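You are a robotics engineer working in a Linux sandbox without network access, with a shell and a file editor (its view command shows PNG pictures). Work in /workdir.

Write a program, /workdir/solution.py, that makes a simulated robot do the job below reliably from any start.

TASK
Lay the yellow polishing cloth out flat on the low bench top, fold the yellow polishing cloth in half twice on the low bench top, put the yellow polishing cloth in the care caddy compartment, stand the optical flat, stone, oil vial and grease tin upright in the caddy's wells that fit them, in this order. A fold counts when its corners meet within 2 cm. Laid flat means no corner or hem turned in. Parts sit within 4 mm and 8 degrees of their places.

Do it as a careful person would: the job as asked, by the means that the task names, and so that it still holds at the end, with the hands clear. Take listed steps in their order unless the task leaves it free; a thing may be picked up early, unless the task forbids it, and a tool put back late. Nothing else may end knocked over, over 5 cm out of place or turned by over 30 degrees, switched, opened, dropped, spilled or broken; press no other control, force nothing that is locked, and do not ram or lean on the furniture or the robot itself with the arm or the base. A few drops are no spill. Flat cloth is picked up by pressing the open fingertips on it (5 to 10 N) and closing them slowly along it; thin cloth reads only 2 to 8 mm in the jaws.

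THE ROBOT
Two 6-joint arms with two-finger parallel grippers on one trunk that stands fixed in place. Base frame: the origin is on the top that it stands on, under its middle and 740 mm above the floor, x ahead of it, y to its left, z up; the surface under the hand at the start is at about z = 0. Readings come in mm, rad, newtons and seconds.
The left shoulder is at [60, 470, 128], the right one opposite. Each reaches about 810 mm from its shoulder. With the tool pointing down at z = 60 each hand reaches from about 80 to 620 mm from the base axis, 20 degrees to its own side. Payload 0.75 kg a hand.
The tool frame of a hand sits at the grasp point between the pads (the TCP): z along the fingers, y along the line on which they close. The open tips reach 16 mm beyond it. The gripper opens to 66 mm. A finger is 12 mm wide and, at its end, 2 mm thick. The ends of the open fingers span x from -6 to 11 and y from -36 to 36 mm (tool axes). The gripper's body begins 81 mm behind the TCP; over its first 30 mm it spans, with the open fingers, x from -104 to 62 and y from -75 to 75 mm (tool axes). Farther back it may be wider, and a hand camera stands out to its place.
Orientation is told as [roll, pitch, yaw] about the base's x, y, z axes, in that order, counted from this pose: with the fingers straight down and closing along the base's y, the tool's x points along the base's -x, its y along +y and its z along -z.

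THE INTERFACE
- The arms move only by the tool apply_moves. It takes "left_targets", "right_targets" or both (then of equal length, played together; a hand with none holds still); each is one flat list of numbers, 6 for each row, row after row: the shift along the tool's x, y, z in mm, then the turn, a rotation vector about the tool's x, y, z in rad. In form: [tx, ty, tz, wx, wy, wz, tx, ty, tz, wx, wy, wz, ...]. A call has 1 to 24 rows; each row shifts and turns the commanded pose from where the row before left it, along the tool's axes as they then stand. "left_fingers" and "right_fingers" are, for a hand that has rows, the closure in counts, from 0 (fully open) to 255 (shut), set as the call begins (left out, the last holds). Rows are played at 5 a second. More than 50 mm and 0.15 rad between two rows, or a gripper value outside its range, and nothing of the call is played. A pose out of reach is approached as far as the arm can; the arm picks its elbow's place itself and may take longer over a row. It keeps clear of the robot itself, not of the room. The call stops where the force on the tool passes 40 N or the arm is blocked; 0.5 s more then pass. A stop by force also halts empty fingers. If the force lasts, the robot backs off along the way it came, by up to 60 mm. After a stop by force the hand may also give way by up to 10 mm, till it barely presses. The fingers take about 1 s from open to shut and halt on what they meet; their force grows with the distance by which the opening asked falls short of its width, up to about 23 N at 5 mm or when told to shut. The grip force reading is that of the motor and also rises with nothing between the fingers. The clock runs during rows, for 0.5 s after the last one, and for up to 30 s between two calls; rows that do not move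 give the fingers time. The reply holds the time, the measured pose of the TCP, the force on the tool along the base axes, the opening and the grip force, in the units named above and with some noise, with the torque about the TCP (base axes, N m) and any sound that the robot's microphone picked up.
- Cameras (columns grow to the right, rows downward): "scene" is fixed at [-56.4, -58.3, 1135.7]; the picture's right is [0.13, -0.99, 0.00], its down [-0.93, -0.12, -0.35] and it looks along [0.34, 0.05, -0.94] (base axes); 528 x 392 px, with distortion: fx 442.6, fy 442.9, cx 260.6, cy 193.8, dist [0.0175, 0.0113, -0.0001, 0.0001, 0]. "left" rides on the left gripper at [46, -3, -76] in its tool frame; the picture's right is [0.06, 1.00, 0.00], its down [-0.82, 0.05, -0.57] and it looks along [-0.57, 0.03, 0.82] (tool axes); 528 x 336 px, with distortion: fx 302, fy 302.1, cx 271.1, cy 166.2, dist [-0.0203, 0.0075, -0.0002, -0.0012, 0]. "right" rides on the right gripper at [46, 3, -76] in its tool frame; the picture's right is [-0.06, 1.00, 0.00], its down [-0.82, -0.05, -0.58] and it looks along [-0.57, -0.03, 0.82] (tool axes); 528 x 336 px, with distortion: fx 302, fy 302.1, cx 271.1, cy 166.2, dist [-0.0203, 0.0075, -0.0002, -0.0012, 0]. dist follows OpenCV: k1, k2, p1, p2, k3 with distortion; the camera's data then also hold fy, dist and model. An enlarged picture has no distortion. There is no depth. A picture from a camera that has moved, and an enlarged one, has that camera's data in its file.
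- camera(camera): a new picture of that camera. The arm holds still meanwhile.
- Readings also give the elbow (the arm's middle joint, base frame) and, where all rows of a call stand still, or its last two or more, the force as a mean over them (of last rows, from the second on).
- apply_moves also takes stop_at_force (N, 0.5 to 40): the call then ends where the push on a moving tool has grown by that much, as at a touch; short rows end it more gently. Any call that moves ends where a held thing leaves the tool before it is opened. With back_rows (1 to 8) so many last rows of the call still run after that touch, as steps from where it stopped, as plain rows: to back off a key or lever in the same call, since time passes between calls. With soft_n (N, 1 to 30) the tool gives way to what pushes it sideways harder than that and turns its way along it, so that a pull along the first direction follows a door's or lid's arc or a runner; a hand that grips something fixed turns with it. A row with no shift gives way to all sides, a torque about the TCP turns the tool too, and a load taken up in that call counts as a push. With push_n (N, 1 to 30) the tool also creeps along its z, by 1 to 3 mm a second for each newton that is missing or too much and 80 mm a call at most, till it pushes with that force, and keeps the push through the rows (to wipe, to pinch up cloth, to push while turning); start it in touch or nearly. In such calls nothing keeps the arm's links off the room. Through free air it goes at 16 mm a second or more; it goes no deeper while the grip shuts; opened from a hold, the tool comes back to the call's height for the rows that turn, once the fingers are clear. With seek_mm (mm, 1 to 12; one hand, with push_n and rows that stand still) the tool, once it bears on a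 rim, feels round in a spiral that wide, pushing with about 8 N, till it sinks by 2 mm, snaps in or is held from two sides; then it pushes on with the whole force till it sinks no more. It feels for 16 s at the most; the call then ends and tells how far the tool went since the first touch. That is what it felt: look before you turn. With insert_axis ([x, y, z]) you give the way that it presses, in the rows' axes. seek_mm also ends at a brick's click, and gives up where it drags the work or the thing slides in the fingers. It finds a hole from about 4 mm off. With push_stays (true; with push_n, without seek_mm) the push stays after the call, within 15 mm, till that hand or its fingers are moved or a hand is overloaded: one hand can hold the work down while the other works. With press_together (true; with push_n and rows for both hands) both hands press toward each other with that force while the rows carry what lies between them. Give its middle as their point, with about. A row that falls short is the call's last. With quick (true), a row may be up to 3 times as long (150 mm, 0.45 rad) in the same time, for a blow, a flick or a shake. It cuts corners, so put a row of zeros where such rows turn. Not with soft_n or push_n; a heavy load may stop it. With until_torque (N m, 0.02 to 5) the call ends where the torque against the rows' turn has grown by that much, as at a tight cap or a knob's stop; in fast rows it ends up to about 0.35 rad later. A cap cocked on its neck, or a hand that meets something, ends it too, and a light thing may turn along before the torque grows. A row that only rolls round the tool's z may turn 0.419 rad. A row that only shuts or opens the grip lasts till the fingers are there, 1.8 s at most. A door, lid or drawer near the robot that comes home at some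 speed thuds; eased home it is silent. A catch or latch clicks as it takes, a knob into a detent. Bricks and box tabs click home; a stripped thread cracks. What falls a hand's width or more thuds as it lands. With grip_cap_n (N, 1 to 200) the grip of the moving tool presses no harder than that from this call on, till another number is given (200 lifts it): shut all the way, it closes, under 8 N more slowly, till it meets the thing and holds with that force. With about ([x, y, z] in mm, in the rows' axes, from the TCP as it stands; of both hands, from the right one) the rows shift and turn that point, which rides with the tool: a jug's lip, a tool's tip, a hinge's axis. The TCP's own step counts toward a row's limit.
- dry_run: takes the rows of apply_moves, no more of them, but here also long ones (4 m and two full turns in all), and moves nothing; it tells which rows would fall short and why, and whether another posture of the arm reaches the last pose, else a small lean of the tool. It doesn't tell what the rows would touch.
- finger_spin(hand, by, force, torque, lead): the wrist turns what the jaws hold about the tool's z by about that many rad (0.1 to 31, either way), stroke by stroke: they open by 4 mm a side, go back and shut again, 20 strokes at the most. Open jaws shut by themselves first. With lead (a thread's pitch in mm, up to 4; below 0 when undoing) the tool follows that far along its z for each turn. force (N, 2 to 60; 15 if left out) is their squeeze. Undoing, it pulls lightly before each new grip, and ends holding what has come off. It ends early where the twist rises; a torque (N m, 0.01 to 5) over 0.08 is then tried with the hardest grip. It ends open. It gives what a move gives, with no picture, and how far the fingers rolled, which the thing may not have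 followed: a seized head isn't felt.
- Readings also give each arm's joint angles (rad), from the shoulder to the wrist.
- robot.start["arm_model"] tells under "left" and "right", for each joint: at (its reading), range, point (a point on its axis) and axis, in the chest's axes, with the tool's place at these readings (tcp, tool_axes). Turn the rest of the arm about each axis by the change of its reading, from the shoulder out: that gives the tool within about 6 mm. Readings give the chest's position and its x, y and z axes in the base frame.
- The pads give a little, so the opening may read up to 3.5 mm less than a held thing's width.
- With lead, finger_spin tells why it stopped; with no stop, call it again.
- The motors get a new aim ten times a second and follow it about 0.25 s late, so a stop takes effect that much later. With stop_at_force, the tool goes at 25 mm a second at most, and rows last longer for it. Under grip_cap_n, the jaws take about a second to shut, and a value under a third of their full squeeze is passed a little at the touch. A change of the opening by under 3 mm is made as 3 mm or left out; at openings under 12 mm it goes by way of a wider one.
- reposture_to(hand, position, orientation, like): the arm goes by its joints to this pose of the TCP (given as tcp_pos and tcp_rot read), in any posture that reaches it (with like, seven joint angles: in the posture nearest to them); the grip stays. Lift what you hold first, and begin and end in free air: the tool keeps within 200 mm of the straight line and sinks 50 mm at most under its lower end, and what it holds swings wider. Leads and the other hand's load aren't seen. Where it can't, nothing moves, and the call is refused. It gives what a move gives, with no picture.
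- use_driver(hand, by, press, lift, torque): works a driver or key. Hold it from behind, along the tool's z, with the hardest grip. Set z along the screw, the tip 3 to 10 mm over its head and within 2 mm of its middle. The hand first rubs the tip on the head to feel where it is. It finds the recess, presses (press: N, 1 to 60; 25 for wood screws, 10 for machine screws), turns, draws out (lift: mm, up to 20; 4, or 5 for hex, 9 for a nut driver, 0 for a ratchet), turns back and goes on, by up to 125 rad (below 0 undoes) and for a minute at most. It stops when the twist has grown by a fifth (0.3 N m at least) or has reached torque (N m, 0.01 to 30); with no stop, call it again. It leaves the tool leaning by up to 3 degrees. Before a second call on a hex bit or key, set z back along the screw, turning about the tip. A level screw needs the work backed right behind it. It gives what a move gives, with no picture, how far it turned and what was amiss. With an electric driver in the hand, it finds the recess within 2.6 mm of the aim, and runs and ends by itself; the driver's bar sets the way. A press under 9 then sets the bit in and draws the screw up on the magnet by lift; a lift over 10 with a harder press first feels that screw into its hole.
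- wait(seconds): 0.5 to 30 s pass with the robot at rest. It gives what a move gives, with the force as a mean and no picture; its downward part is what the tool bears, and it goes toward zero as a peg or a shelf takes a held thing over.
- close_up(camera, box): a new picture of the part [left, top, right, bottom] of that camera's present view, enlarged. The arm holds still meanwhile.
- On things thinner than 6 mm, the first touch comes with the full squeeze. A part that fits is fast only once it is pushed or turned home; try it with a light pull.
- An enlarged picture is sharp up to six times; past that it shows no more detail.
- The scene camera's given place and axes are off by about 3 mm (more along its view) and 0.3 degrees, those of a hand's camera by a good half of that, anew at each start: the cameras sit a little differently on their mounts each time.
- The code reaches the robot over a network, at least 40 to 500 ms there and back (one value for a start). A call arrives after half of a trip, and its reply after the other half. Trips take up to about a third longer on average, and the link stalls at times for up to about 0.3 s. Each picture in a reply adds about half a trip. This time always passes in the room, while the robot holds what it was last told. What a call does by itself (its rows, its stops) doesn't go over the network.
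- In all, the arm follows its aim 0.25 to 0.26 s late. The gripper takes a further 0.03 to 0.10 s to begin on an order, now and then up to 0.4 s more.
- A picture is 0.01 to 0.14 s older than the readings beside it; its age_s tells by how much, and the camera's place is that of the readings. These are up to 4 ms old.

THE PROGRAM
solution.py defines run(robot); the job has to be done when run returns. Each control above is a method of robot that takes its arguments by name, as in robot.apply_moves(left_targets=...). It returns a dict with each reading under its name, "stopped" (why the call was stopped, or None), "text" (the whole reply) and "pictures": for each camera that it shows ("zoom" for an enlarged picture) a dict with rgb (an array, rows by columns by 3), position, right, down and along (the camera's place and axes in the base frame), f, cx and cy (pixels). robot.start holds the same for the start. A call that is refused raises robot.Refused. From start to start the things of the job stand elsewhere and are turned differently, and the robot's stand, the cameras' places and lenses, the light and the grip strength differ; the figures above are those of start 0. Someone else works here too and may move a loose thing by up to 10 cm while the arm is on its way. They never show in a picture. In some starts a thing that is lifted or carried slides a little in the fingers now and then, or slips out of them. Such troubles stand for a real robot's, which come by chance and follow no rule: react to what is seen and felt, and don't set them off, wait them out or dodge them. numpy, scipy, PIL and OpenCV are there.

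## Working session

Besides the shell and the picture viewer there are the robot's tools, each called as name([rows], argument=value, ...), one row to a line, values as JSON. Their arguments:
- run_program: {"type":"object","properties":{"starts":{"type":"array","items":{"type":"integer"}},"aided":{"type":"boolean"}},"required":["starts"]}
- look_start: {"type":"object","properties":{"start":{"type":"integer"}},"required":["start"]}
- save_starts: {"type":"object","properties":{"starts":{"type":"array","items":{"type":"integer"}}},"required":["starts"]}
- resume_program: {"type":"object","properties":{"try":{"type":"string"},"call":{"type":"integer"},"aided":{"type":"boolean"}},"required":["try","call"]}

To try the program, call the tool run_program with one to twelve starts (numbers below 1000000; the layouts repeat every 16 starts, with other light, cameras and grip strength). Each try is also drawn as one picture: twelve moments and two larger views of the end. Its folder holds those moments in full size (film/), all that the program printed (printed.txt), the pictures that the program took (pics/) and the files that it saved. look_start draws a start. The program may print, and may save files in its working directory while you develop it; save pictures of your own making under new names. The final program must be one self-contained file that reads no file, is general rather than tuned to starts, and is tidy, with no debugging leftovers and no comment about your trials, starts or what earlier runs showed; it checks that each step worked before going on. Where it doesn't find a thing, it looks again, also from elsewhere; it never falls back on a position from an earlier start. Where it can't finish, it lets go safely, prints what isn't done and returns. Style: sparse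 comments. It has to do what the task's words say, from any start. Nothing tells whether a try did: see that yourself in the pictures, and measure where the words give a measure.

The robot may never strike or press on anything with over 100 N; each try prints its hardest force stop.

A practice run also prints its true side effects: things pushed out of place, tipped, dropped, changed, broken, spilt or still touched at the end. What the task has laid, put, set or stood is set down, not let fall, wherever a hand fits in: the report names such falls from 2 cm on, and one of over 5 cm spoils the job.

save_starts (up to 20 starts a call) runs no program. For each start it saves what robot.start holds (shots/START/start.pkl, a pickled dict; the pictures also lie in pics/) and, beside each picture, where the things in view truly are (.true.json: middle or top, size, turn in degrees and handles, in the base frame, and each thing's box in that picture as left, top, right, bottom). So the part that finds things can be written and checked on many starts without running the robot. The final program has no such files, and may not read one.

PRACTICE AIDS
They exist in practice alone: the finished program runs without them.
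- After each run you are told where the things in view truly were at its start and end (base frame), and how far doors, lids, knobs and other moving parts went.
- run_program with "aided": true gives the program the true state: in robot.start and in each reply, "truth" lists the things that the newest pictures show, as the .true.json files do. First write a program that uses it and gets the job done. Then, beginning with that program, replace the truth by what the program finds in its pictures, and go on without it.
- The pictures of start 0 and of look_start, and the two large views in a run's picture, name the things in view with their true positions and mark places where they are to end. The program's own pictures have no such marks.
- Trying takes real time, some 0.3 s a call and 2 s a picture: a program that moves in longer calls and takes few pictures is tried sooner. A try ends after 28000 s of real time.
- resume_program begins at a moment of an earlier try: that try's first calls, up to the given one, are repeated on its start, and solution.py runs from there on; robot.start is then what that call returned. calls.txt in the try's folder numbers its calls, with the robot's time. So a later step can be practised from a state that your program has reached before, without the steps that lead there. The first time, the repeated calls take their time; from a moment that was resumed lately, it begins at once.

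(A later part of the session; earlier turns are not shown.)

```bash
cd /workdir; cat src/30_job.py; sed -n '/^class Speckles/,$p' src/00_base.py
```

```text
# ---------------------------------------------------------------- the bench and the caddy

MAP = Grid((-80, -800), (720, 640), 2.0)
BODY = np.array([[x, y, z] for x in np.linspace(-104, 62, 7) for y in np.linspace(-75, 75, 7) for z in (-81, -111)])

SURVEY = {"left": [(400, 170, -0.2, (0, 0)), (260, 60, -1.6, (0.1, -0.3)), (200, 120, -0.4, (-0.2, 0.1)),
                   (420, 150, -2.2, (0, 0)), (330, 230, -1.0, (0, 0)), (300, 40, 0.5, (0, -0.2))],
          "right": [(190, -110, 1.6, (0, 0)), (270, 50, 0.3, (0.1, 0.4)), (290, -30, 2.2, (0.3, 0.1)),
                    (400, -90, 1.2, (0, 0)), (300, -380, -0.4, (0, 0)), (330, 0, 1.0, (0.2, 0.3))]}


def hand_points(T, opening):
    """Points on the fingers and the gripper's body."""
    depth = np.array([0, 8, 16, 28, 45, 70.0])
    fingers = [[x + 0.12 * d * np.sign(x), s * (opening / 2 + t * (2 + 0.42 * d)), FINGER_END[2] - d]
               for d in depth for x in (-6, 11) for s in (-1, 1) for t in (0, 1)]
    return apply(T, fingers), apply(T, BODY)


def gap_over(heights, P, most=21.0):
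    """About how far these points stay from the things on a height map."""
    for gap in np.arange(0.0, most, 3.0):
        cells = MAP.to_cell(P[:, None, :2] + circle((0, 0), gap, 8)).round().astype(int)
        tops = heights[cells[..., 1].clip(0, MAP.shape[0] - 1), cells[..., 0].clip(0, MAP.shape[1] - 1)]
        if ((tops > 0) & (tops + gap > P[:, 2:])).any():
            return gap - 1.5
    return most


def clearance(heights, T, opening):
    fingers, body = hand_points(T, opening)
    return min(gap_over(heights, np.vstack([fingers, body])), body[:, 2].min())


def hands_apart(A, B):
    """The gap between the bodies of two grippers."""
    gaps = []
    for D in (inv(A) @ B, inv(B) @ A):
        P = apply(D, BODY)
        gaps.append(np.linalg.norm(P - np.clip(P, (-104, -75, -200), (62, 75, -81)), axis=1).min())
    return min(gaps)


def ease(arm, poses):
    """How comfortably the arm takes all these poses; below 0 it may not."""
    margin = min(arm.margin(T) for T in poses)
    return min(margin, 0.05 + 0.2 * margin, 0.11)


class Bench:
    def __init__(self, rig):
        self.rig = rig
        self.caddy, self.home, self.board, self.parts, self.filled = None, None, None, {}, []

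    def well(self, name, yaw=0.0):
        return self.caddy @ flat_pose(*WELLS[name][0], yaw, CADDY_FLOOR + HALF[name][2])

    def tray(self):
        return apply(self.caddy, level(rectangle(TRAY_MID, TRAY_HALF)))

    def overview(self):
        self.rig.park()
        self.rig.scene = self.rig.picture("scene")
        return self.rig.scene

    def calibrate(self):
        """Scales the scene camera by the caddy, maps the bench's grain, and learns from it how each arm's readings err."""
        rig = self.rig
        rig.white = self.overview().white
        rig.scene_scale *= self.see_caddy()[1] + 0.001
        self.overview()
        rig.speckles = Speckles(rig.tiles((60, -470), (620, 540)), Grid((0, -560), (680, 600)))
        for hand in HANDS:
            sighted, fixes = False, 0
            for x, y, yaw, lean in SURVEY[hand]:
                rig.travel({hand: pose(vec(x, y, 130), pointing_down(yaw, lean))}, fingers={hand: FULL_OPEN})
                sighted = sighted or rig.sight_fingers(hand)
                fixes += rig.look(hand).fixed
                if fixes >= 3 and sighted:
                    break
            if not fixes:
                raise Failed("the %s hand's camera finds no bearings on the bench" % hand)
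            rig.park(hand)

    def see_caddy(self):
        """The caddy's pose, and how large it seems."""
        for expected in (self.caddy, None, None):
            guess = guess_caddy(self.overview(), expected)
            if guess is not None:
                view = self.rig.zoom(apply(guess, level(rectangle((0, 0), CADDY_HALF + 15), CADDY_TOP)))
                T, share, scale = fit_caddy([view], guess, self.filled, stretch=0.01)
                if share > 0.27:
                    return T, scale
        raise Failed("the caddy is not to be seen")

    def find_caddy(self, touched=False):
        """Finds the caddy. If someone else has moved it, the place where it belongs moves with it."""
        T = self.see_caddy()[0]
        if self.home is None:
            self.home = T
        elif not touched and norm((T - self.caddy)[:3, 3]) > 25:
            self.home = flat_pose(*(self.home + T - self.caddy)[:2, 3], yaw_of(self.home) + yaw_of(T) - yaw_of(self.caddy))
        self.caddy = T
        self.parts.update({name: self.well(name) for name in self.filled})
        return T

    def heights(self, *without):
        """A map of how high things stand on the bench."""
        things = [(circle((0, 0), 55), 900.0)]
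        for arm in self.rig.arm.values():
            things += [(circle(arm.shoulder[:2], 122), 20.0), (circle(arm.shoulder[:2], 80), 190.0)]
        for T, half, top in ((self.board, BOARD_HALF[:2], 2 * BOARD_HALF[2]), (self.caddy, CADDY_HALF, CADDY_TOP)):
            if T is not None and not (T is self.caddy and "caddy" in without):
                things.append((apply(T, level(rectangle((0, 0), half))), top))
        for name, T in self.parts.items():
            if name not in without:
                P = apply(T, hull_of(name))
                things.append((cv2.convexHull(P[:, :2].astype(np.float32))[:, 0], P[:, 2].max()))
        heights = np.max([MAP.fill(polygon) * np.float32(top) for polygon, top in things], axis=0)
        return heights * (1 - MAP.fill(self.tray())) if "tray" in without else heights

    def room(self, *without):
        """A map of how far each place is from things, and from the end of the work area."""
        P = MAP.points()
        free = (self.heights(*without) == 0) & (P[..., 0] < 590) & (P[..., 1] < 530)
        return cv2.distanceTransform(free.astype(np.uint8), cv2.DIST_L2, 5) * MAP.cell

    def floors(self, P):
        """The heights at which a part near this place may rest."""
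        near = lambda T, half: T is not None and (abs(apply(inv(T), P)[:2]) < half + 25).all()
        if near(self.caddy, CADDY_HALF):
            return CADDY_FLOOR, CADDY_TOP, 0.0
        return (0.0, 2 * BOARD_HALF[2]) if self.board is None or near(self.board, BOARD_HALF[:2]) else (0.0,)

    def sill(self, P):
        """The height below which a part at this place is hidden in a well."""
        return CADDY_TOP + 2 if any(norm((self.well(name)[:3, 3] - P)[:2]) < 20 for name in WELLS) else -np.inf

    def spots(self, name, views):
        """Places where the pictures seem to show a part, each with the picture that shows it best."""
        P = BENCH.points()
        allowed = (P[..., 0] < 680) & (P[..., 1] < 600) & (np.linalg.norm(P, axis=2) > 70)
        for arm in self.rig.arm.values():
            allowed &= np.linalg.norm(P - arm.shoulder[:2], axis=2) > 120
        for spot, view in spots_of(name, views, allowed):
            view = copy.copy(view)
            view.floor = self.sill(spot)
            T, quality = fit_part(name, [view], spot, self.floors(spot))
            if quality > 0.45:
                yield spot, view, T, quality

    def survey(self):
        """Finds the caddy, the board and the parts about it."""
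        self.find_caddy()
        guess = guess_board(self.rig.scene)
        mid = vec(260, 340) if guess is None else guess[:2, 3]
        views = self.rig.tiles(mid - (160, 220), mid + (160, 200))
        self.board = None if guess is None else fit_board(views, guess)[0]
        for name in PARTS:
            for _, _, T, quality in self.spots(name, views):
                if quality > 0.55:
                    self.parts[name] = T
                    break

    def hitches(self):
        """Stretches of wall that the fingers can grip, as (middle, outward bearing, thickness) in the caddy's frame."""
        wall = CADDY_HALF[0] - TRAY_HALF
        for s in np.arange(-84.0, 85.0, 12.0):
            yield vec(s, wall / 2 - CADDY_HALF[1]), -math.pi / 2, wall
            for side in (-1, 1):
                yield vec(side * (CADDY_HALF[0] - wall / 2), TRAY_MID[1] + s), math.pi / 2 * (1 - side), wall
        for mid, size in WELLS.values():
            rim = mid[1] + np.max(size)
            yield vec(mid[0], (rim + CADDY_HALF[1]) / 2), math.pi / 2, CADDY_HALF[1] - rim

    def plan_tow(self, start, goal):
        way, heights, best = unit(goal[:2, 3] - start[:2, 3]), self.heights("caddy"), (-np.inf,)
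        for mid, outward, wall in self.hitches():
            pull = unit(start[:2, :2] @ mid) @ way
            if abs(pull) < 0.9:
                continue
            for hand, side, lean in ((h, s, k) for h in HANDS for s in (-1, 1) for k in np.arange(-0.6, 0.61, 0.15)):
                grip = tip_pose(at(mid, CADDY_TOP - 10), leaning(outward + side * math.pi / 2, lean))
                poses = [start @ grip, shifted(start @ grip, 50 * UP), goal @ grip, shifted(goal @ grip, 50 * UP)]
                comfort = ease(self.rig.arm[hand], poses)
                score = 5 * comfort - math.acos(abs(pull)) + 0.3 * (pull > 0) - 0.2 * abs(lean)
                if comfort > 0 and score > best[0] and clearance(heights, start @ grip, wall + 16) > 4:
                    best = (score, hand, grip, wall)
        return best[1:]

    def slide_caddy(self, place, within=12.0):
        """Tows the caddy by its wall to the pose that place() gives."""
        rig = self.rig
        self.find_caddy()
        for _ in range(6):
            start, goal = self.caddy, place()
            if norm(goal[:2, 3] - start[:2, 3]) < within:
                return
            for share in (1.0, 0.75, 0.5, 0.25):
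                end = between(start, goal, share)
                plan = self.plan_tow(start, end)
                if plan:
                    break
            else:
                break
            hand, grip, wall = plan
            opening = wall + 16
            rig.travel({hand: shifted(start @ grip, 55 * UP)}, fingers={hand: FULL_OPEN})
            view = rig.look(hand)
            seen, share, _ = fit_caddy([view], start, self.filled, (5, 3, 2))
            touched = share > 0.3 and norm(seen[:2, 3] - start[:2, 3]) < 8
            if touched:
                T = start @ grip
                rig.lower({hand: T}, (30, 17, 0), fingers={hand: opening})
                rig.grip({hand: 0}, 3)
                if abs(rig.width(hand) - wall) < 5:
                    for _ in range(2):
                        rig.follow({hand: [end @ grip]}, 16)
                    self.caddy = end
                rig.grip({hand: opening}, 3)
                rig.follow({hand: [shifted(rig.where(hand), 50 * UP)]}, 20)
            self.find_caddy(touched)
        if norm(place()[:2, 3] - self.caddy[:2, 3]) > 3 * within:
            raise Failed("the caddy could not be slid")

    def out_of_view(self, P):
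        """How far to the left these points must move for the scene camera to see them all."""
        scene = self.rig.scene
        return next((y for y in range(0, 600, 5) if scene.shows(scene.project(P + (0, y, 0))).all()), 0)

    def bring_into_view(self):
        """Tows the caddy to the left if its hollows are not all in the scene camera's picture; returns whether it had to."""
        def missing():
            tops = [apply(self.well(name), hull_of(name)) for name in WELLS]
            return self.out_of_view(np.vstack([self.tray() + CADDY_TOP * UP, *tops]))

        if not missing():
            return False
        self.slide_caddy(lambda: shifted(self.caddy, (0, missing() and missing() + 20, 0)))
        return True
class Speckles:
    """The bench top's grain as the scene camera sees it; a hand camera finds its place on it."""

    def __init__(self, views, grid):
        self.grid = grid
        self.map, self.known = np.zeros(grid.shape, np.float32), np.zeros(grid.shape, bool)
        for view in views:
            grain, ok = self.grain(view, grid, view.rgb)
            self.map[ok] = grain[ok]
            self.known |= ok

    @staticmethod
    def grain(view, grid, rgb):
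        top = grid.warp(view, rgb).astype(np.float32)
        grey = top.mean(2) + 1
        if not (grey > 5).any():
            return np.zeros(grid.shape, np.float32), np.zeros(grid.shape, bool)
        ok = (grey > 0.55 * np.percentile(grey[grey > 5], 85)) & (np.ptp(top, axis=2) < 0.3 * grey)
        d = np.dstack([grid.points() - view.eye[:2], np.full(grid.shape, -view.eye[2])])
        ok &= (d @ view.T[:3, 2] > 10) & ((d * d).sum(2) < 2.2 * view.eye[2] * view.K[0, 0])
        ok = cv2.erode(ok.astype(np.uint8), np.ones((13, 13), np.uint8)) > 0
        level = np.log(grey)
        fine = cv2.GaussianBlur(level, (0, 0), 0.9) - cv2.GaussianBlur(level, (0, 0), 2.5)
        return np.clip(fine, -0.06, 0.06) * ok, ok

    def matches(self, view, reach, half=18):
        """Rows of (x, y as the view places a patch; x, y where it lies on the map)."""
        c = self.grid.to_cell(view.on_level([view.w / 2, view.h / 4]))[::-1].round().astype(int)
        lo, hi = np.maximum(c - 260, 0), np.minimum(c + 260, self.grid.shape)
        if (hi - lo).min() < 2 * (half + reach) + 2:
            return np.zeros((0, 4))
        part = np.s_[lo[0]:hi[0], lo[1]:hi[1]]
        grid = Grid(self.grid.lo + lo, self.grid.lo + hi - 0.5)
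        grain, ok = self.grain(view, grid, cv2.GaussianBlur(view.rgb, (0, 0), 0.8))
        ground, span = self.map[part], half + reach
        cover = cv2.blur((ok & self.known[part]).astype(np.float32), (2 * half, 2 * half))
        found = []
        for r, c in np.argwhere(cover[span:-span:12, span:-span:12] > 0.6) * 12 + span:
            s = cv2.matchTemplate(ground[r - span:r + span, c - span:c + span],
                                  grain[r - half:r + half, c - half:c + half], cv2.TM_CCOEFF_NORMED)
            _, best, _, (j, i) = cv2.minMaxLoc(s)
            if best > 0.45 and 0 < i < 2 * reach and 0 < j < 2 * reach:
                peak = lambda a, b: 0.5 * (a - b) / (a - 2 * best + b - 1e-9)
                move = vec(j - reach + peak(s[i, j - 1], s[i, j + 1]), i - reach + peak(s[i - 1, j], s[i + 1, j]))
                found.append([*grid.to_world([c, r]), *grid.to_world(move + [c, r])])
        return np.array(found).reshape(-1, 4)


# ---------------------------------------------------------------- arms

class Arm:
    """Kinematics, and a fitted model of where the hand truly is when it reads a pose."""
    JOINTS = [0, 1, 3, 4, 5, 6]
    SPREAD = np.r_[0.01, 0.01, 0.01, 0.04, 0.04, 0.04, [3.0] * 3, [0.005] * 3, [1.5] * 3, [0.004] * 3]

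    def __init__(self, model, chest):
        pick = lambda key: np.array([model[key][j] for j in self.JOINTS], float)
        q, points = pick("at"), pick("point") + chest
        self.limits, self.side, self.shoulder = pick("range"), pick("axis")[0][2], points[1]
        upper = points[2] - self.shoulder
        self.upper, self.fore = norm(upper), norm(points[4] - points[2])
        self.hand = norm(model["tcp"] + chest - points[4])
        self.crook = math.atan2(upper @ heading(self.side * q[0]), upper[2]) - q[1]
        self.fit, self.doubt = np.zeros(len(self.SPREAD)), np.eye(len(self.SPREAD))

    def inverse(self, T):
        """Joint angles (elbow up, wrist bent down), and their axes and places."""
        wrist = T[:3, 3] - self.hand * T[:3, 2]
        w = wrist - self.shoulder
        d = np.clip(norm(w), 60.0, self.upper + self.fore - 0.01)
        swing = bearing(w)
        lift = math.atan2(math.hypot(w[0], w[1]), w[2])
        lift -= math.acos((self.upper ** 2 + d * d - self.fore ** 2) / (2 * self.upper * d))
        bend = math.pi - math.acos((self.upper ** 2 + self.fore ** 2 - d * d) / (2 * self.upper * self.fore))
        F = turn([0, 0, swing]) @ turn([0, lift + bend, 0])
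        M = F.T @ T[:3, :3]
        roll, twist = math.atan2(M[1, 2], M[0, 2]), math.atan2(M[2, 1], -M[2, 0])
        pitch = math.acos(max(-1.0, min(1.0, M[2, 2])))
        q = vec(self.side * swing, lift - self.crook, bend + self.crook, self.side * roll, pitch, self.side * twist)
        axes = np.array([UP, F[:, 1], F[:, 1], F[:, 2], F @ heading(roll + math.pi / 2), T[:3, 2]])
        return q, axes, np.array([self.shoulder, self.shoulder, wrist - self.fore * F[:, 2], wrist, wrist, wrist])

    def margin(self, T):
        """How far (rad) a pose is from joint ends, a stretched elbow, a straight wrist and the trunk."""
        q = self.inverse(T)[0]
        ends = min(np.min(q - self.limits[:, 0]), np.min(self.limits[:, 1] - q))
        inward = -np.sign(self.shoulder[1]) * self.side * q[0]
        return float(min(ends - 0.05, q[2] - self.crook - 0.35, q[4] - 0.2, 2.0 - abs(q[3]), 3 * (1.15 + inward), 3 * (1.28 - inward)))

    def sensitivity(self, T):
        _, axes, points = self.inverse(T)
        p, R, E, O = T[:3, 3], T[:3, :3], np.eye(3), np.zeros((3, 3))
        return np.block([[np.cross(axes, p - points).T, E, np.cross(E, p).T, R, O], [axes.T, O, E, O, R]]) * self.SPREAD

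    def true(self, T, sign=1.0):
        e = sign * self.sensitivity(T) @ self.fit
        return pose(T[:3, 3] + e[:3], turn(e[3:]) @ T[:3, :3])

    def read(self, T):
        guess = self.true(T, -1.0)
        return guess @ inv(self.true(guess)) @ T

    def learn(self, T, error, spread):
        J = self.sensitivity(T)
        S = J @ self.doubt @ J.T + spread + np.diag([0.5 ** 2] * 3 + [0.002 ** 2] * 3)
        miss = error - J @ self.fit
        if miss @ np.linalg.solve(S, miss) > 60:
            return False
        gain = self.doubt @ J.T @ np.linalg.inv(S)
        self.fit, self.doubt = self.fit + gain @ miss, self.doubt - gain @ J @ self.doubt
        return True

    def uncertainty(self, T):
        J = self.sensitivity(T)[:3]
        return math.sqrt(np.trace(J @ self.doubt @ J.T))
```

```bash
cd /workdir; sed -n 1,300p src/40_cloth.py
```

```text
# ---------------------------------------------------------------- the cloth

SIDE = 313.0
PINCH = 48.0
INSET = 14.0
FOLD_X = 234.0
RAMP = 250.0
HANGS = 138.0
SKEW = 7.0
MEET = vec(0.5, 8, 0)
STRIP_CORNER, DRAGGED = vec(144, 14), vec(-4, 3.5)
CLOTH_TIME = 2800.0
HANG = vec(340, 0, 580)
LAY = [(-25, 335), (-25, 282), (95, 238), (245, 75), (325, 22), (317, 4)]
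DRAW = [(60, 350), (0, 300), (90, 262), (220, 200), (320, 100), (395, 14)]
# The second fold swings one end of the strip about its middle: bearing and rise in degrees, and slack.
ROLL = [(10, 3, 2), (25, 4, 4), (45, 4, 5), (67, 4, 5), (90, 4, 4), (105, 4, 3), (120, 6, 2), (135, 12, 1),
        (150, 22, 0), (163, 26, 0), (170, 20, 0), (176, 10, 0), (180, 0, 0)]


def sides_of(corners):
    return np.linalg.norm(corners - np.roll(corners, -1, 0), axis=1)


def farthest(A, B):
    return np.linalg.norm(A[:, None] - B, axis=2).max()


class Hold:
    """A place on a hem: u runs along the hem toward the other hold, v into the cloth."""

    def __init__(self, place, u, inside, skip=0.0):
        self.u, self.v = u, vec(-u[1], u[0]) * inside
        self.place = place + skip * u

    def spot(self, outline, slant, margin):
        """Where to pinch a ridge that runs at this angle to the hem, with both fingers on the cloth."""
        c, s, half = abs(math.cos(slant)), abs(math.sin(slant)), PINCH / 2
        margin += 16 * s * c
        first = (self.place + self.u * (margin + max(INSET, half * s + 6 * c + 3))
                 + self.v * (margin + max(INSET, half * c + 6 * s + 3)))
        across = heading(bearing(self.u) + slant + math.pi / 2)[:2]
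        for along, inward in sorted(itertools.product(range(0, 50, 4), (0, 3, 6)), key=lambda d: d[0] + 3 * d[1]):
            spot = first + along * self.u + inward * self.v
            if outline.covers(spot + np.outer((-1, 0, 1), across * (half + 2))).all():
                return spot
        return None


class Cloth:
    def __init__(self, bench):
        self.bench, self.rig = bench, bench.rig
        self.outline, self.shares, self.random = None, [], np.random.default_rng(0)
        taken = (bench.heights() > 0) & (MAP.points()[..., 0] > 150) & (MAP.points()[..., 1] > 60)
        taken &= MAP.fill(apply(bench.caddy, level(rectangle((0, 0), CADDY_HALF + 5)))) == 0
        self.limit = float(np.clip(MAP.points()[taken][:, 1].min(initial=230), 85, 230))
        self.y, self.margin, self.way, self.drawn = min(self.limit - 195, -45), 0.0, 1, 0

    def make_room(self):
        """Tows the caddy to the right, clear of where the cloth is spread."""
        def aside():
            T = self.bench.caddy
            reach = apply(T, level(rectangle((0, 0), CADDY_HALF)))[:, 1].max() - T[1, 3]
            x = np.clip(T[0, 3], 380, 410)
            edge = self.bench.out_of_view(vec(x, -800, CADDY_TOP)[None]) - 800
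            return flat_pose(x, min(T[1, 3], max(self.limit - 500 - reach, edge - 45)), yaw_of(T))

        self.bench.slide_caddy(aside, 15.0)

    def look(self, z=2.0):
        rough = Outline(self.bench.overview())
        if rough.area < 5000:
            self.bench.bring_into_view()
            rough = Outline(self.bench.overview())
        if rough.area < 5000:
            raise Failed("the cloth is not to be seen")
        self.outline = Outline(self.rig.zoom(np.vstack([level(rough.points + d, h) for d in (-35, 35) for h in (0, 10)])), z)
        return self.outline

    def pinch(self, goals, opening=PINCH, push=7, heights=(20, 8)):
        rig = self.rig
        rig.travel({h: shifted(T, 50 * UP) for h, T in goals.items()}, 140, fingers={h: opening for h in goals})
        # Pressing makes the soft arm creep away from its shoulder.
        rig.lower({h: shifted(T, 2.5 * unit(at(rig.arm[h].shoulder - T[:3, 3], 0))) for h, T in goals.items()}, heights)
        rig.press({h: [None] * 7 for h in goals}, push)
        rig.press({h: [None] * 6 for h in goals}, push, {h: 0 for h in goals})
        self.ease_off(goals)
        self.margin = 0.0 if self.holds(goals) else (self.margin + 4) % 16
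        return self.holds(goals)

    def ease_off(self, hands):
        """Lifts the hands off the bench, into which they are still aimed after a push."""
        rig = self.rig
        for _ in range(2):
            if min(tip_of(rig.where(h))[2] for h in hands) < 8:
                rig.follow({h: [self.nudged(h, 26 * UP)] for h in hands}, 13)

    def nudged(self, hand, by):
        T = self.rig.where(hand)
        return stretch_to(self.rig.arm[hand], tip_of(T) + by, T[:3, :3], 588)

    def holds(self, hands):
        return all(self.rig.width(h) > 0.7 for h in hands)

    def let_go(self, hands, opening=36, away=(0, 0, 0)):
        self.rig.grip({h: opening for h in hands}, 3)
        self.rig.follow({h: [self.nudged(h, z * UP + np.multiply(away, z / 70)) for z in (25, 70)] for h in hands}, 20)

    def put_down(self, hands):
        """Lowers whatever the hands still hold onto the free bench, and lets go."""
        rig = self.rig
        holding = [h for h in hands if self.holds([h])]
        for h in hands:
            if h not in holding:
                rig.grip({h: 36}, 2)
                rig.follow({h: [self.nudged(h, vec(0, 40 * np.sign(rig.arm[h].shoulder[1]), 60))]}, 25)
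                rig.park(h)
        if len(holding) == 1 and tip_of(rig.where(holding[0]))[2] > 100:
            self.trail(holding[0])
        elif holding:
            floor = ndimage.maximum_filter(self.bench.heights(), 41)
            tips = {h: tip_of(rig.where(h)) for h in holding}
            rig.follow({h: [self.nudged(h, UP * min(0, MAP.sample(floor, [p])[0] + 25 - p[2]))] for h, p in tips.items()}, 25)
            self.let_go(holding)

    def abandon(self):
        self.put_down([h for h in HANDS if self.rig.width(h) < 12])

    def hanging(self, hand, tip):
        arm = self.rig.arm[hand]
        return stretch_to(arm, tip, pointing_down(bearing(tip - arm.shoulder)))

    def trail(self, hand):
        """Lays the cloth that hangs from one hand on the middle of the bench."""
        rig = self.rig
        z = max(tip_of(rig.where(hand))[2], 300)
        rig.follow({hand: [self.nudged(hand, 40 * UP)]}, 25)
        rig.travel({hand: self.hanging(hand, vec(450, self.y, min(z, 420)))}, min(z, 420), 30)
        rig.follow({hand: [self.hanging(hand, vec(x, self.y, z)) for x, z in ((390, 200), (280, 30))]}, 25)
        self.let_go([hand])

    # ------------------------------------------------------------ bringing the corners out

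    def lift_way(self, hand, T):
        """Poses that lift the cloth clear of the bench and let it hang over the middle."""
        arm, start = self.rig.arm[hand], tip_of(T)
        twist, out = wrap(bearing(-T[:3, 0]) - bearing(start - arm.shoulder)), at(start - arm.shoulder, 0)
        top = at(arm.shoulder + unit(out) * np.clip(norm(out), 330, 540), 520)
        stations = np.array([[*at(start, 40), twist], [*at(start, 200), 0.6 * twist], [*top, 0], [*HANG, 0]])
        marks = [a + (b - a) * s for a, b in zip(stations, stations[1:]) for s in (0, 0.25, 0.5, 0.75)] + [stations[-1]]
        return [stretch_to(arm, m[:3], pointing_down(bearing(m[:3] - arm.shoulder) + m[3])) for m in marks]

    def lift(self, tips):
        """Hangs the cloth from one hand, taking it near a tip of its outline."""
        heights, apex, options = self.bench.heights("tray"), self.outline.apex(), []
        for tip in tips:
            spot = self.outline.hold_near(tip["at"], tip["inward"], PINCH + 32 + self.margin)
            worth = tip["own"] - tip["angle"] if apex is None else -norm(tip["at"] - self.outline.points[apex]) / 100
            worth += 1.5 * self.random.random()
            for hand, off, flip, lean in itertools.product(HANDS, (-0.6, 0, 0.6), (0, math.pi), np.arange(-0.6, 0.61, 0.2)):
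                arm, T = self.rig.arm[hand], tip_pose(at(spot, 0), leaning(bearing(tip["inward"]) + off + flip, lean))
                comfort = ease(arm, [T, shifted(T, 50 * UP)])
                if comfort > 0 and clearance(heights, T, PINCH) > 8:
                    options.append((worth + 4 * comfort - abs(lean) - 0.4 * abs(off) - 0.15 * abs(arm.inverse(T)[0][5]), hand, T))
        for _, hand, T in sorted(options, key=lambda option: -option[0])[:30]:
            way = self.lift_way(hand, T)
            if ease(self.rig.arm[hand], way) > 0:
                if self.pinch({hand: T}) and not self.rig.follow({hand: way}, 30) and self.holds([hand]):
                    return hand
                return self.put_down([hand])
        raise Failed("the cloth is out of reach")

    def catch(self, hand):
        """Takes the hanging cloth's lowest tip, which is one of its corners."""
        rig, inward = self.rig, -np.sign(self.rig.arm[hand].shoulder[1])
        near, rays = at(HANG, 270), []
        for place, yaw, back in ((70, 78, 190), (118, 112, 160), (70, 78, 190)):
            T = tip_pose(near - back * heading(inward * math.radians(place)), leaning(inward * math.radians(yaw), 1.0))
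            T = stretch_to(rig.arm[hand], tip_of(T), T[:3, :3], 590)
            rig.travel({hand: T}, 100, fingers={hand: FULL_OPEN})
            view = rig.look(hand, learn=False)
            seen = low_rays(view, near)
            rays += [seen] if seen else []
            near = at(near, np.clip(seen[0][1][2], 160, 380) if seen else 380)
            if len(rays) == 2:
                break
        else:
            return False
        tips = [(p[2] + 2 * miss, p - UP * miss / 2) for p, miss in itertools.starmap(crossing, itertools.product(*rays))
                if miss < 50 and norm((p - HANG)[:2]) < 150]
        if not tips:
            return False
        tip = min(tips, key=lambda t: t[0])[1]
        for yaw in inward * np.radians((105, 95, 115, 85, 125)):
            way = [tip_pose(tip + 17 * UP + s * heading(yaw), leaning(yaw, 1.45)) for s in (-100, -60, -30, 20)]
            if ease(rig.arm[hand], way) > 0:
                for T, step in zip(way, (30, 20, 16, 16)):
                    rig.follow({hand: [T]}, step)
                rig.grip({hand: 0}, 6)
                return self.holds([hand])
        return False

    def draw_out(self):
        """Lays the cloth, which hangs between the hands, on the bench with its flaps trailing."""
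        rig = self.rig
        gap = norm(tip_of(rig.where("left")) - tip_of(rig.where("right"))) + 30
        y, ways, self.way = min(self.y, self.limit - 55 - gap / 2), {}, -self.way
        for hand, side in zip(HANDS, (1, -1)):
            arm, now = rig.arm[hand], rig.where(hand)
            way = [stretch_to(arm, vec(360 + self.way * (s - 230), y + side * gap / 2, z), pointing_down(-side * 1.2))
                   for s, z in DRAW]
            ways[hand] = [rig.within_reach(hand, between(now, way[0], s)) for s in (0.25, 0.5, 0.75)] + way
        if rig.follow(ways, 22):
            return self.put_down(HANDS)
        self.let_go(HANDS)

    def hand_over(self, giver):
        rig, taker, ways = self.rig, other(giver), {}
        for hand in HANDS:
            arm = rig.arm[hand]
            goal = self.hanging(hand, HANG + (0, 95 * np.sign(arm.shoulder[1]), -30))
            ways[hand] = [rig.within_reach(hand, between(rig.where(hand), goal, s)) for s in np.linspace(0.2, 1, 5)]
        rig.follow(ways, 25)
        rig.grip({giver: FULL_OPEN}, 4)
        rig.follow({giver: [ways[giver][-1] @ pose(-90 * UP, np.eye(3))], taker: [ways[taker][-1]]}, 25)
        return taker

    def shake_out(self, tips):
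        """Hangs the cloth up, and gets hold of two places on it that lie far apart."""
        rig, hand = self.rig, self.lift(tips)
        needed = 315
        for twist in (0.0, 0.6, -0.6, 0.0, 0.5) if hand else ():
            T = self.hanging(hand, HANG)
            rig.follow({hand: [stretch_to(rig.arm[hand], HANG, turn(twist * UP) @ T[:3, :3])]}, 20, 0.08)
            rig.grip({hand: 0}, 4)
            if not self.holds([hand]):
                break
            if self.catch(other(hand)):
                if norm(tip_of(rig.where("left")) - tip_of(rig.where("right"))) > needed:
                    return self.draw_out()
                hand, needed = self.hand_over(hand), needed - 45
        if hand:
            self.put_down(HANDS)

    # ------------------------------------------------------------ two hands

    def hauls(self, grips, stations, slants=None):
        """Poses of both hands through stations (x, y, z, bearing from right to left, gap), from where they pinch."""
        tips = [tip_of(grips[h]) for h in HANDS]
        first = vec(*(tips[0] + tips[1])[:2] / 2, 30, bearing(tips[0] - tips[1]), norm(tips[0] - tips[1]))
        stations = [first + (0, 0, 60, 0, 0)] + [vec(*s) for s in stations]
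        marks = [(first, 0.0)] + [(a + (b - a) * s, min(1.0, max(0.0, k - 1 + s)))
                                  for k, (a, b) in enumerate(zip([first] + stations, stations)) for s in (0.25, 0.5, 0.75, 1.0)]
        ways = {}
        for hand, side in zip(HANDS, (0.5, -0.5)):
            T, slant = grips[hand], (slants or {}).get(hand, 0.0)
            yaw, lean = bearing(-T[:3, 0]), math.asin(T[2, 0] * -1)
            ways[hand] = [stretch_to(self.rig.arm[hand], m[:3] + side * m[4] * heading(m[3]),
                                     leaning(yaw + m[3] - first[3] + slant * s, lean * (1 - s))) for m, s in marks]
        return ways

    def spread_plan(self, holds, span):
        """Pinches at two holds, and the way on which the cloth is lifted, stretched and drawn out on the bench."""
        heights, best = self.bench.heights(), (-np.inf,)
        for pair in (holds, holds[::-1]):
            line = bearing(pair[0].place - pair[1].place)
            swing = wrap(math.pi / 2 - line)
            if abs(swing) > 2.0:
                continue
            options = []
            for hand, hold in zip(HANDS, pair):
                arm, found = self.rig.arm[hand], {0: [], math.pi: []}
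                spots = {s: hold.spot(self.outline, s, self.margin) for s in np.radians((0, 30, -30, 60, -60, 90))}
                for slant, flip, lean in itertools.product(spots, found, np.arange(-0.7, 0.71, 0.175)):
                    if spots[slant] is None:
                        continue
                    T = tip_pose(at(spots[slant], 0), leaning(bearing(hold.u) + slant + flip, lean))
                    comfort = ease(arm, [T, shifted(T, 50 * UP)])
                    if comfort > 0 and clearance(heights, T, PINCH) > 8:
                        found[flip].append((4 * comfort - 0.6 * abs(lean) - 0.7 * abs(slant) - 0.08 * abs(arm.inverse(T)[0][5]),
                                            T, (spots[slant] - hold.place) @ hold.u))
                options.append([o for some in found.values() for o in sorted(some, key=lambda option: -option[0])[:7]])
            pairs = sorted(itertools.product(*options), key=lambda p: -p[0][0] - p[1][0])
            for left, right in [p for p in pairs if hands_apart(p[0][1], p[1][1]) > 14][:60]:
                score = left[0] + right[0] - 0.15 * abs(swing)
                if score <= best[0]:
                    break
                grips = {"left": left[1], "right": right[1]}
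                now = tip_of(left[1]) - tip_of(right[1])
                end = bearing(now) + wrap(math.pi / 2 - bearing(now))
                slants = {h: wrap(bearing(now * s) - bearing(hold.u)) for h, hold, s in zip(HANDS, pair, (-1, 1))}
                gap = max(span - left[2] - right[2], norm(now) - 10)
                way = -np.sign(np.cross(at(pair[0].u, 0), at(pair[0].v, 0))[2])
                x = 350 - 205 * way
                ways = self.hauls(grips, [(x + 90 * way, self.y, 240, end, max(norm(now), min(gap, norm(now) + 50)))]
                                  + [(x + s * way, self.y, z, end, gap) for s, z in LAY], slants)
                if (all(ease(self.rig.arm[h], ways[h]) > 0 for h in HANDS)
                        and min(map(hands_apart, *ways.values())) > 10):
```

```bash
cd /workdir; sed -n 301,600p src/40_cloth.py; cat dev/c1.py; cat dev/sub.py
```

```text
                    best = (score, grips, ways, way)
        return best[1:]

    def slackened(self, ways, reached):
        """The hands' ways, drawn together if the taut cloth has held them back."""
        gaps = [tip_of(A) - tip_of(B) for A, B in zip(*ways.values())]
        gap = norm(tip_of(self.rig.where("left")) - tip_of(self.rig.where("right")))
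        if norm(gaps[reached]) < gap + 18:
            return ways
        return {h: [self.rig.within_reach(h, shifted(T, side * unit(d) * min(0.0, gap - norm(d)))) for T, d in zip(ways[h], gaps)]
                for h, side in zip(HANDS, (0.5, -0.5))}

    def spread(self, grips, ways, way):
        rig = self.rig
        if not self.pinch(grips):
            return self.put_down(HANDS)
        for first, last in ((1, 9), (9, 13), (13, -4)):
            stopped = rig.follow({h: w[first:last] for h, w in ways.items()}, 25)
            ways = self.slackened(ways, last - 1)
            if stopped and last < 0 or not self.holds(HANDS):
                return self.put_down(HANDS)
        rig.follow({h: w[-1:] for h, w in ways.items()}, 8)
        rig.play({h: [None] * 4 for h in HANDS}, push_n=6)
        stroke = {h: [self.nudged(h, (s * way, 0, 0)) for s in (0, 0, 3, 7, 12, 18, 24, 30)] for h in HANDS}
        rig.play(stroke, {h: 58 for h in HANDS}, push_n=6)
        self.ease_off(HANDS)
        self.let_go(HANDS, 58)
        self.drawn = way

    def smooth(self, corners, way):
        """Strokes the hem that was held outward with the shut fingertips, to draw out the pinches' ridge."""
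        rig, lead = self.rig, corners[[2, 1] if way > 0 else [3, 0]]
        out = at(unit(lead.mean(0) - corners.mean(0)), 0)
        u = unit(at(lead[1] - lead[0], 0))
        goals = {h: shifted(stretch_to(rig.arm[h], at(p, 0) + 30 * s * u + 28 * out, leaning(bearing(s * u), 0)), -40 * out)
                 for h, p, s in zip(HANDS, lead, (1, -1))}
        rig.travel({h: shifted(T, 40 * UP) for h, T in goals.items()}, 130, fingers={h: 0 for h in HANDS})
        rig.lower(goals, (18, 7))
        rig.play({h: [None] * 5 for h in HANDS}, push_n=7)
        rig.follow({h: [self.nudged(h, 40 * out)] for h in HANDS}, 8, push_n=7)
        self.ease_off(HANDS)
        self.let_go(HANDS, 0)

    def tauten(self, ends, insets, by):
        """Pins one corner with a fingertip and draws the opposite one away from it."""
        rig, order = self.rig, np.argsort(-ends[:, 1])
        d = unit(at(ends[order[0]] - ends[order[1]], 0))
        outward = dict(zip(HANDS, (d, -d)))
        goals = {h: self.hanging(h, at(ends[k], 0) - insets[k] * outward[h]) for h, k in zip(HANDS, order)}
        hand = min(HANDS, key=lambda h: outward[h][0])
        span = lambda: (tip_of(rig.where("left")) - tip_of(rig.where("right"))) @ d
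        rig.travel({h: shifted(T, 40 * UP) for h, T in goals.items()}, 130, fingers={h: 0 for h in HANDS})
        rig.lower(goals, (18, 7))
        rig.press({h: [None] * 5 for h in HANDS}, 4)
        start, led = span(), 0.0
        for _ in range(8):
            step = min(start + by - span(), 6.0)
            if step < 0.7:
                break
            rig.play({hand: [self.nudged(hand, step * outward[hand])]})
            led += step
        rig.play({hand: [self.nudged(hand, 0.7 * (span() - start - led) * outward[hand])]})
        self.ease_off(HANDS)

    def spreads(self, tips):
        """Pairs of holds on one hem, with the hem's length between them, the most promising first."""
        def hold(hem, way, skip=0.0):
            return Hold(hem[0], unit(hem[:70][-1] - hem[0]), way, skip)

        hems = [(a["hems"][way], way, a["own"]) for a in tips for way in (1, -1)]
        # Doubled hems cast shade as folds do, so the legs of a triangle are taken on trust.
        hems += [(self.outline.hem(self.outline.apex(way), way, np.ones(len(self.outline.points)), 10.0), way, 0.7)
                 for way in (1, -1) if self.outline.apex() is not None]
        options = []
        for hem, way, own in hems:
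            length, start, end = norm(hem[-1] - hem[0]), hold(hem, way), hold(hem[::-1], -way, 8.0)
            if length > 190:
                ends = [b for b in tips if norm(b["at"] - hem[-1]) < 25 and norm(b["at"] - hem[0]) > SIDE - 25]
                end = Hold(ends[0]["at"], end.u, -way) if ends else end
                worth = length / 100 + 2 * own + sum(0.5 + 2 * b["own"] for b in ends[:1])
                options.append((worth, [start, end], SIDE if ends else norm(end.place - start.place)))
        for a, b in itertools.permutations(tips, 2):
            gap = b["at"] - a["at"]
            if min(a["own"], b["own"]) > 0.5 and 140 < norm(gap) < SIDE + 12:
                start, end = hold(a["hems"][1], 1), hold(b["hems"][-1], -1)
                facing = min(start.u @ unit(gap), -end.u @ unit(gap))
                if facing > 0.2:
                    options.append((norm(gap) / 200 + facing + 2 * (a["own"] + b["own"]), [start, end], SIDE))
        options = [(worth + 0.4 * self.random.random(), *rest) for worth, *rest in options]
        return sorted((o for o in options if o[0] > 4.2 - 2.5 * self.outline.area / SIDE ** 2), key=lambda option: -option[0])

    def step(self):
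        """Spreads the cloth by a hem, or shakes it out if none shows or spreading has ceased to help."""
        tips, share = self.outline.tips(), self.outline.area / SIDE ** 2
        self.shares = self.shares[-3:] + [share]
        stuck = len(self.shares) == 4 and share < self.shares[0] + (0.08 if share < 0.85 else 0.02)
        for _, holds, span in [] if stuck else self.spreads(tips)[:5]:
            plan = self.spread_plan(holds, span)
            if plan:
                return self.spread(*plan)
        self.shares = []
        self.shake_out(tips)

    def laid_out(self, corners, gaps):
        """Whether the cloth lies roughly open, and square to the robot."""
        sides, mid = sides_of(corners), corners.mean(0)
        return (sides.min() > 275 and sides.max() < 330 and gaps.max() < 38 and self.outline.area > 0.86 * SIDE ** 2
                and abs(mid[0] - 340) < 85 and abs(mid[1] - self.y) < 50 and abs(bearing(corners[1] - corners[0])) < 0.35)

    def flatten(self):
        """Works on the cloth till it lies flat, with no corner or hem turned in; returns its corners."""
        tried, self.shares = [], []
        while True:
            self.rig.check_time(CLOTH_TIME)
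            corners, gaps = self.look().quadrangle()
            sides, drawn, self.drawn = sides_of(corners), self.drawn, 0
            short = SIDE * math.sqrt(2) + vec(SKEW, -SKEW) - np.linalg.norm(corners[:2] - corners[2:], axis=1)
            shear, worst = (short[0] - short[1]) / 2, gaps.argmax()
            if not self.laid_out(corners, gaps):
                tried.clear()
                self.step()
            elif drawn and sides.min() < 305:
                self.smooth(corners, drawn)
            elif gaps[worst] > 9.3 and ("comb", worst) not in tried:
                tried.append(("comb", worst))
                self.comb(corners, gaps, worst)
            elif gaps[worst] > (9.3 if "tauten" in tried else 12.5):
                tried, self.shares = [], []
                self.turn_over(corners, worst)
            elif sides.min() > 298 and tried.count("tauten") < 1 + (shear > 2.4):
                tried.append("tauten")
                by = min(1.45 * shear, shear + 6) + np.clip(short.mean(), 0, 3) + 4
                self.tauten(corners[::2], np.maximum(gaps[::2] + 13, 20), by)
            elif sides.min() > 299.5:
                return corners
            else:
                tried.clear()
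                self.step()

    # ------------------------------------------------------------ folding

    def halve(self, corners, way, end, spare):
        """Lifts the cloth by a ridge across it and lays it down double, the lower layer longer by twice spare."""
        rig, near, far = self.rig, level(corners[[3, 0]]), level(corners[[2, 1]])
        ends = (near + far) / 2 - way * spare * unit((far - near).sum(0))
        u = unit(ends[1] - ends[0])
        grips = {h: tip_pose(p + s * INSET * u, leaning(bearing(-s * u), 0)) for h, p, s in zip(HANDS, ends, (1, -1))}
        gap, leg = norm(ends[1] - ends[0]) - 2 * INSET, HANGS + spare
        stations = [(way * (end - ends[:, 0].mean()), leg + 22), (RAMP, leg + 22), (RAMP - 8, leg + 6),
                    (RAMP - 130, leg - 26), (45, 42), (0, 13)]
        ways = self.hauls(grips, [(end - way * back, self.y, z, math.pi / 2, gap) for back, z in stations])
        if (not self.pinch(grips) or rig.follow({h: w[1:13] + 2 * w[12:13] for h, w in ways.items()}, 16)
                or rig.follow({h: 3 * w[16:17] for h, w in ways.items()}, 16)
                or rig.follow({h: w[17:] for h, w in ways.items()}, 16) or not self.holds(HANDS)):
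            return self.put_down(HANDS)
        return True

    def turn_over(self, corners, k):
        """Doubles the cloth so that a corner which is turned under lies upside down, opens it, and spreads the cloth anew."""
        way = np.sign(corners[k, 0] - corners[:, 0].mean())
        if self.halve(corners, way, 335 + 95 * way, 38.0):
            self.let_go(HANDS, away=(12 * way, 0, 0))
            corners, gaps = self.look().quadrangle()
            if 9.3 < gaps[k ^ 1] < 38:
                self.comb(corners, gaps, k ^ 1)

    def comb(self, corners, gaps, k):
        """Holds the cloth down with one finger while the other skims outward over a corner that is turned up."""
        rig, d, options = self.rig, at(unit(unit(corners[k - 1] - corners[k]) + unit(corners[k - 3] - corners[k])), 0), []
        start = at(corners[k], 0) + (2 * gaps[k] + 10) * d
        for hand, flip, lean in itertools.product(HANDS, (1, -1), np.arange(-0.6, 0.61, 0.15)):
            T = tip_pose(start, turn(0.06 * np.cross(UP, d)) @ leaning(bearing(d) + flip * math.pi / 2, lean))
            comfort = ease(rig.arm[hand], [T, shifted(T, 50 * UP), shifted(T, -40 * d)])
            if comfort > 0 and clearance(self.bench.heights(), T, FULL_OPEN) > 8:
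                options.append((4 * comfort - abs(lean) - 0.1 * abs(rig.arm[hand].inverse(T)[0][5]), hand, T))
        if not options:
            return
        _, hand, T = max(options, key=lambda option: option[0])
        rig.travel({hand: shifted(T, 50 * UP)}, 130, fingers={hand: 6})
        rig.lower({hand: T}, (20, 7))
        rig.press({hand: [None] * 5}, 4)
        rig.press({hand: [self.nudged(hand, -s * d) for s in (12, 20, 26, 31, 35, 35)]}, 4, {hand: FULL_OPEN})
        self.ease_off([hand])

    def roll(self, end):
        """Swings the strip's right end, which the hand still holds, about the strip's middle and onto this place."""
        rig, start = self.rig, tip_of(self.rig.where("right"))
        mid, out, way = at(start + end, 24) / 2, at(start - end, 0) / 2, []
        for a, rise, slack in ROLL:
            a, rise = bearing(out) + math.radians(a), math.radians(rise)
            tip = mid + (norm(out) - slack) * (math.cos(rise) * heading(a) + math.sin(rise) * UP)
            way.append(stretch_to(rig.arm["right"], tip, leaning(a, 0)))
        if rig.follow({"right": way}, 15):
            return self.put_down(["right"])
        rig.follow({"right": way[-1:]}, 10)
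        self.let_go(["right"], 26, away=(-45, 0, 0))
        return True

    def mismatch(self, toward, z=0.0, under=None):
        """How far apart the corners of the folded cloth are, which lie toward this bearing; endless if it is no neat square.

        A top layer that overshoots hides the corners under it; under tells where those should be."""
        outline = self.look(z + 4)
        _, size, angle = cv2.minAreaRect(outline.points.astype(np.float32))
        first = toward - math.pi / 4
        first += wrap(math.radians(angle) - first, math.pi / 2)
        tips = outline.layer_corners([heading(first + a)[:2] for a in (0, math.pi / 2)], z + 5)
        if min(size) < 140 or outline.area < 0.22 * SIDE ** 2:
            return math.inf
        hidden = 0.0 if under is None else tips[:, 1].max() - under[:, 1].min()
        gap = max(farthest(tips, tips), hidden, 2 * max(size) - SIDE - 8)
        print("The cloth's corners lie about %.0f mm apart %s." % (gap, "in the compartment" if z else "on the bench"))
        return gap

    def fold(self, within):
        """Lays the cloth flat and folds it twice; returns whether its corners meet."""
        rig, corners = self.rig, self.flatten()
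        if not self.halve(corners, -1, FOLD_X, 0.0):
            return False
        end = tip_of(rig.where("left"))
        self.let_go(["left"], away=(-12, 0, 0))
        rig.park("left")
        strip = Outline(rig.zoom(level(rectangle(end[:2] + (100, -30), 100))), 3.0)
        lower = strip.layer_corners(np.eye(2), 3.0) if strip.area > 5000 else np.zeros((1, 2))
        if farthest(lower, lower) > within or farthest(lower, end[None, :2] + STRIP_CORNER) > 22:
            return self.let_go(["right"], away=(-12, 0, 0))
        return self.roll(end + MEET) and self.mismatch(math.pi / 4, under=lower + DRAGGED) < within

    def stow(self):
        """Tows the folded cloth by its closed corner, low over the caddy's wall and into the compartment.

        Returns the bearing toward which its corners then lie, or None if it could not be picked up."""
        rig, arm, caddy = self.rig, self.rig.arm["right"], self.bench.find_caddy()
        closed = min(self.look(4).tips(), key=lambda t: t["at"].sum())["at"]
        d = unit(at(self.outline.mid - closed, 0))
        start, mid = at(closed, 0) + (17 + self.margin / 2) * d, apply(caddy, level(TRAY_MID))
        way = max((caddy[:3, :3] @ heading(a) for a in np.radians((45, 135, 225, 315))), key=lambda w: w @ unit(mid - start))
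        end, way = mid + 96 * way, heading(bearing(way) - 0.09)
        yaw, twist = bearing(d), wrap(bearing(-way) - bearing(d))
        back, entry = start - 30 * d, end - 284 * way
        stations = [(at(start - 10 * d, 30), 0, -0.15), (at(back, 65), 0, -0.3)]
        stations += [(at(back + (entry - back) * s, 65), s, -0.3) for s in (0.25, 0.5, 0.75, 1.0)]
        stations += [(at(end - 60 * way, 65), 1, -0.3), (at(end - 20 * way, 25), 1, -0.15), (at(end, 8), 1, 0)]
        poses = [stretch_to(arm, p, leaning(yaw + twist * s, lean)) for p, s, lean in stations]
        if (not self.pinch({"right": tip_pose(start, leaning(yaw, 0))}, 56, 3, (26, 14, 6))
                or rig.follow({"right": poses[:2]}, 14)):
            return self.put_down(["right"])
        if rig.follow({"right": poses[2:7]}, 19) or rig.follow({"right": poses[7:]}, 12):
            self.put_down(["right"])
        else:
            self.let_go(["right"], 50)
        return bearing(-way)

    def in_tray(self):
        """Whether the cloth, as last seen, lies within the compartment's walls."""
        P = apply(inv(self.bench.find_caddy()), level(self.outline.points))[:, :2]
        return abs(P - TRAY_MID).max() < TRAY_HALF + 4

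    def still_stowed(self):
        outline = self.look(CADDY_FLOOR + 4)
        return outline.area < 0.32 * SIDE ** 2 and norm(outline.mid - self.bench.tray().mean(0)[:2]) < 45

    def put_away(self):
        """One go at flattening, folding and stowing the cloth; returns whether it lies well folded in the compartment."""
        within = 17.5 + self.rig.state["time_s"] / 3000
        self.make_room()
        if not self.fold(within):
            return False
        for _ in range(3):
            toward = self.stow()
            if toward is not None or self.mismatch(math.pi / 4) > within:
                break
        if toward is None:
            return False
        moved = self.bench.bring_into_view()
        if self.mismatch(toward, CADDY_FLOOR) < within + 1.5 and self.in_tray():
            return True
        hand = moved and self.lift(self.outline.tips())
        if hand:
            self.put_down([hand])
        return False
from lib import *
import json
def load(p):
    d=json.load(open(p.replace('.png','.json'))); d['rgb']=cv2.imread(p)[...,::-1]
    if 'f' not in d: print(d.keys())
    return View(d)
if __name__=='__main__':
    ims=[]
    for s in (16,18,20,21,22,27):
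        ps=sorted(glob.glob('../runs/081_start%d/pics/*_scene.png'%s))
        v0=load(ps[1]); W=white_of(v0)
        v=load(ps[-1]); v.white=W
        m=colours(v)
        im=v.rgb.copy(); mm=np.zeros_like(im); mm[m['wood']]=(255,128,0); mm[m['green']]=(0,255,0); mm[m['yellow']]=(255,255,0)
        layers = [(BENCH.warp(v, m[c].astype(np.float32), CADDY_TOP), lambda g, T, w=c == "wood": paint_caddy(g, T, w)) for c in ("wood", "green")]
        sc,T=best_match(layers, 195, np.radians(np.arange(0, 360, 4))); print(s,ps[-1],sc,T[:2,3],math.degrees(yaw_of(T)),W)
        ims+=[cv2.resize(x[60:300,240:500],None,fx=1.4,fy=1.4) for x in (im,mm)]
    sheet(ims,4)
def sub(p, pairs):
    p='/workdir/'+p; s=open(p).read()
    for a,b in pairs:
        assert s.count(a)==1, (p, s.count(a), a)
        s=s.replace(a,b)
    open(p,'w').write(s)
def between(p, a, b, new):
    p='/workdir/'+p; s=open(p).read()
    i=s.index(a); j=s.index(b,i) if b else len(s)
    open(p,'w').write(s[:i]+new+s[j:])
```

```bash
cd /workdir/runs; nproc; for s in 56 57 58 59 60 61 62 63 64 65 66 67; do d=085_start$s; f=$(ls -tr $d/pics/*.png | head -1); l=$(ls -tr $d/pics/*.png | tail -1); echo $s $(date -r $f +%T) $(date -r $l +%T) $(ls $d/pics/*.png | wc -l) $(wc -l < $d/calls.txt) $(tail -1 $d/calls.txt | cut -c1-60); done; head -30 085_start58/calls.txt | cut -c1-200; ls 085_start58
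```

```text
2
56 00:00:00 00:00:00 161 673 673 1221.8 s close_up
57 00:00:00 00:00:00 212 1062 1062 1980.1 s close_up
58 00:00:00 00:00:00 190 1319 1319 2864.1 s close_up
59 00:00:00 00:00:00 212 1453 1453 2836.5 s close_up
60 00:00:00 00:00:00 209 1456 1456 2843.8 s close_up
61 00:00:00 00:00:00 190 1272 1272 2877.2 s close_up
62 00:00:00 00:00:00 309 1641 1641 3473.9 s close_up
63 00:00:00 00:00:00 182 824 824 1463.8 s close_up
64 00:00:00 00:00:00 147 567 567 1029.0 s close_up
65 00:00:00 00:00:00 137 492 492 797.9 s close_up
66 00:00:00 00:00:00 139 511 511 938.4 s close_up
67 00:00:00 00:00:00 91 136 136 158.4 s apply_moves
1 0.1 s camera
2 3.9 s apply_moves
3 5.0 s apply_moves
4 5.2 s camera
5 5.6 s camera
6 6.6 s close_up
7 7.0 s camera
8 7.3 s close_up
9 7.7 s close_up
10 8.0 s close_up
11 8.4 s close_up
12 8.8 s close_up
13 9.1 s close_up
14 9.5 s close_up
15 9.8 s close_up
16 10.2 s close_up
17 10.5 s close_up
18 10.9 s close_up
19 11.2 s close_up
20 18.0 s apply_moves
21 19.1 s apply_moves
22 19.4 s camera
23 19.7 s camera
24 23.8 s apply_moves
25 24.9 s apply_moves
26 25.1 s camera
27 29.1 s apply_moves
28 30.3 s apply_moves
29 30.5 s camera
30 36.2 s apply_moves
calls.txt
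film
film.png
pics
printed.txt
solution.py
```

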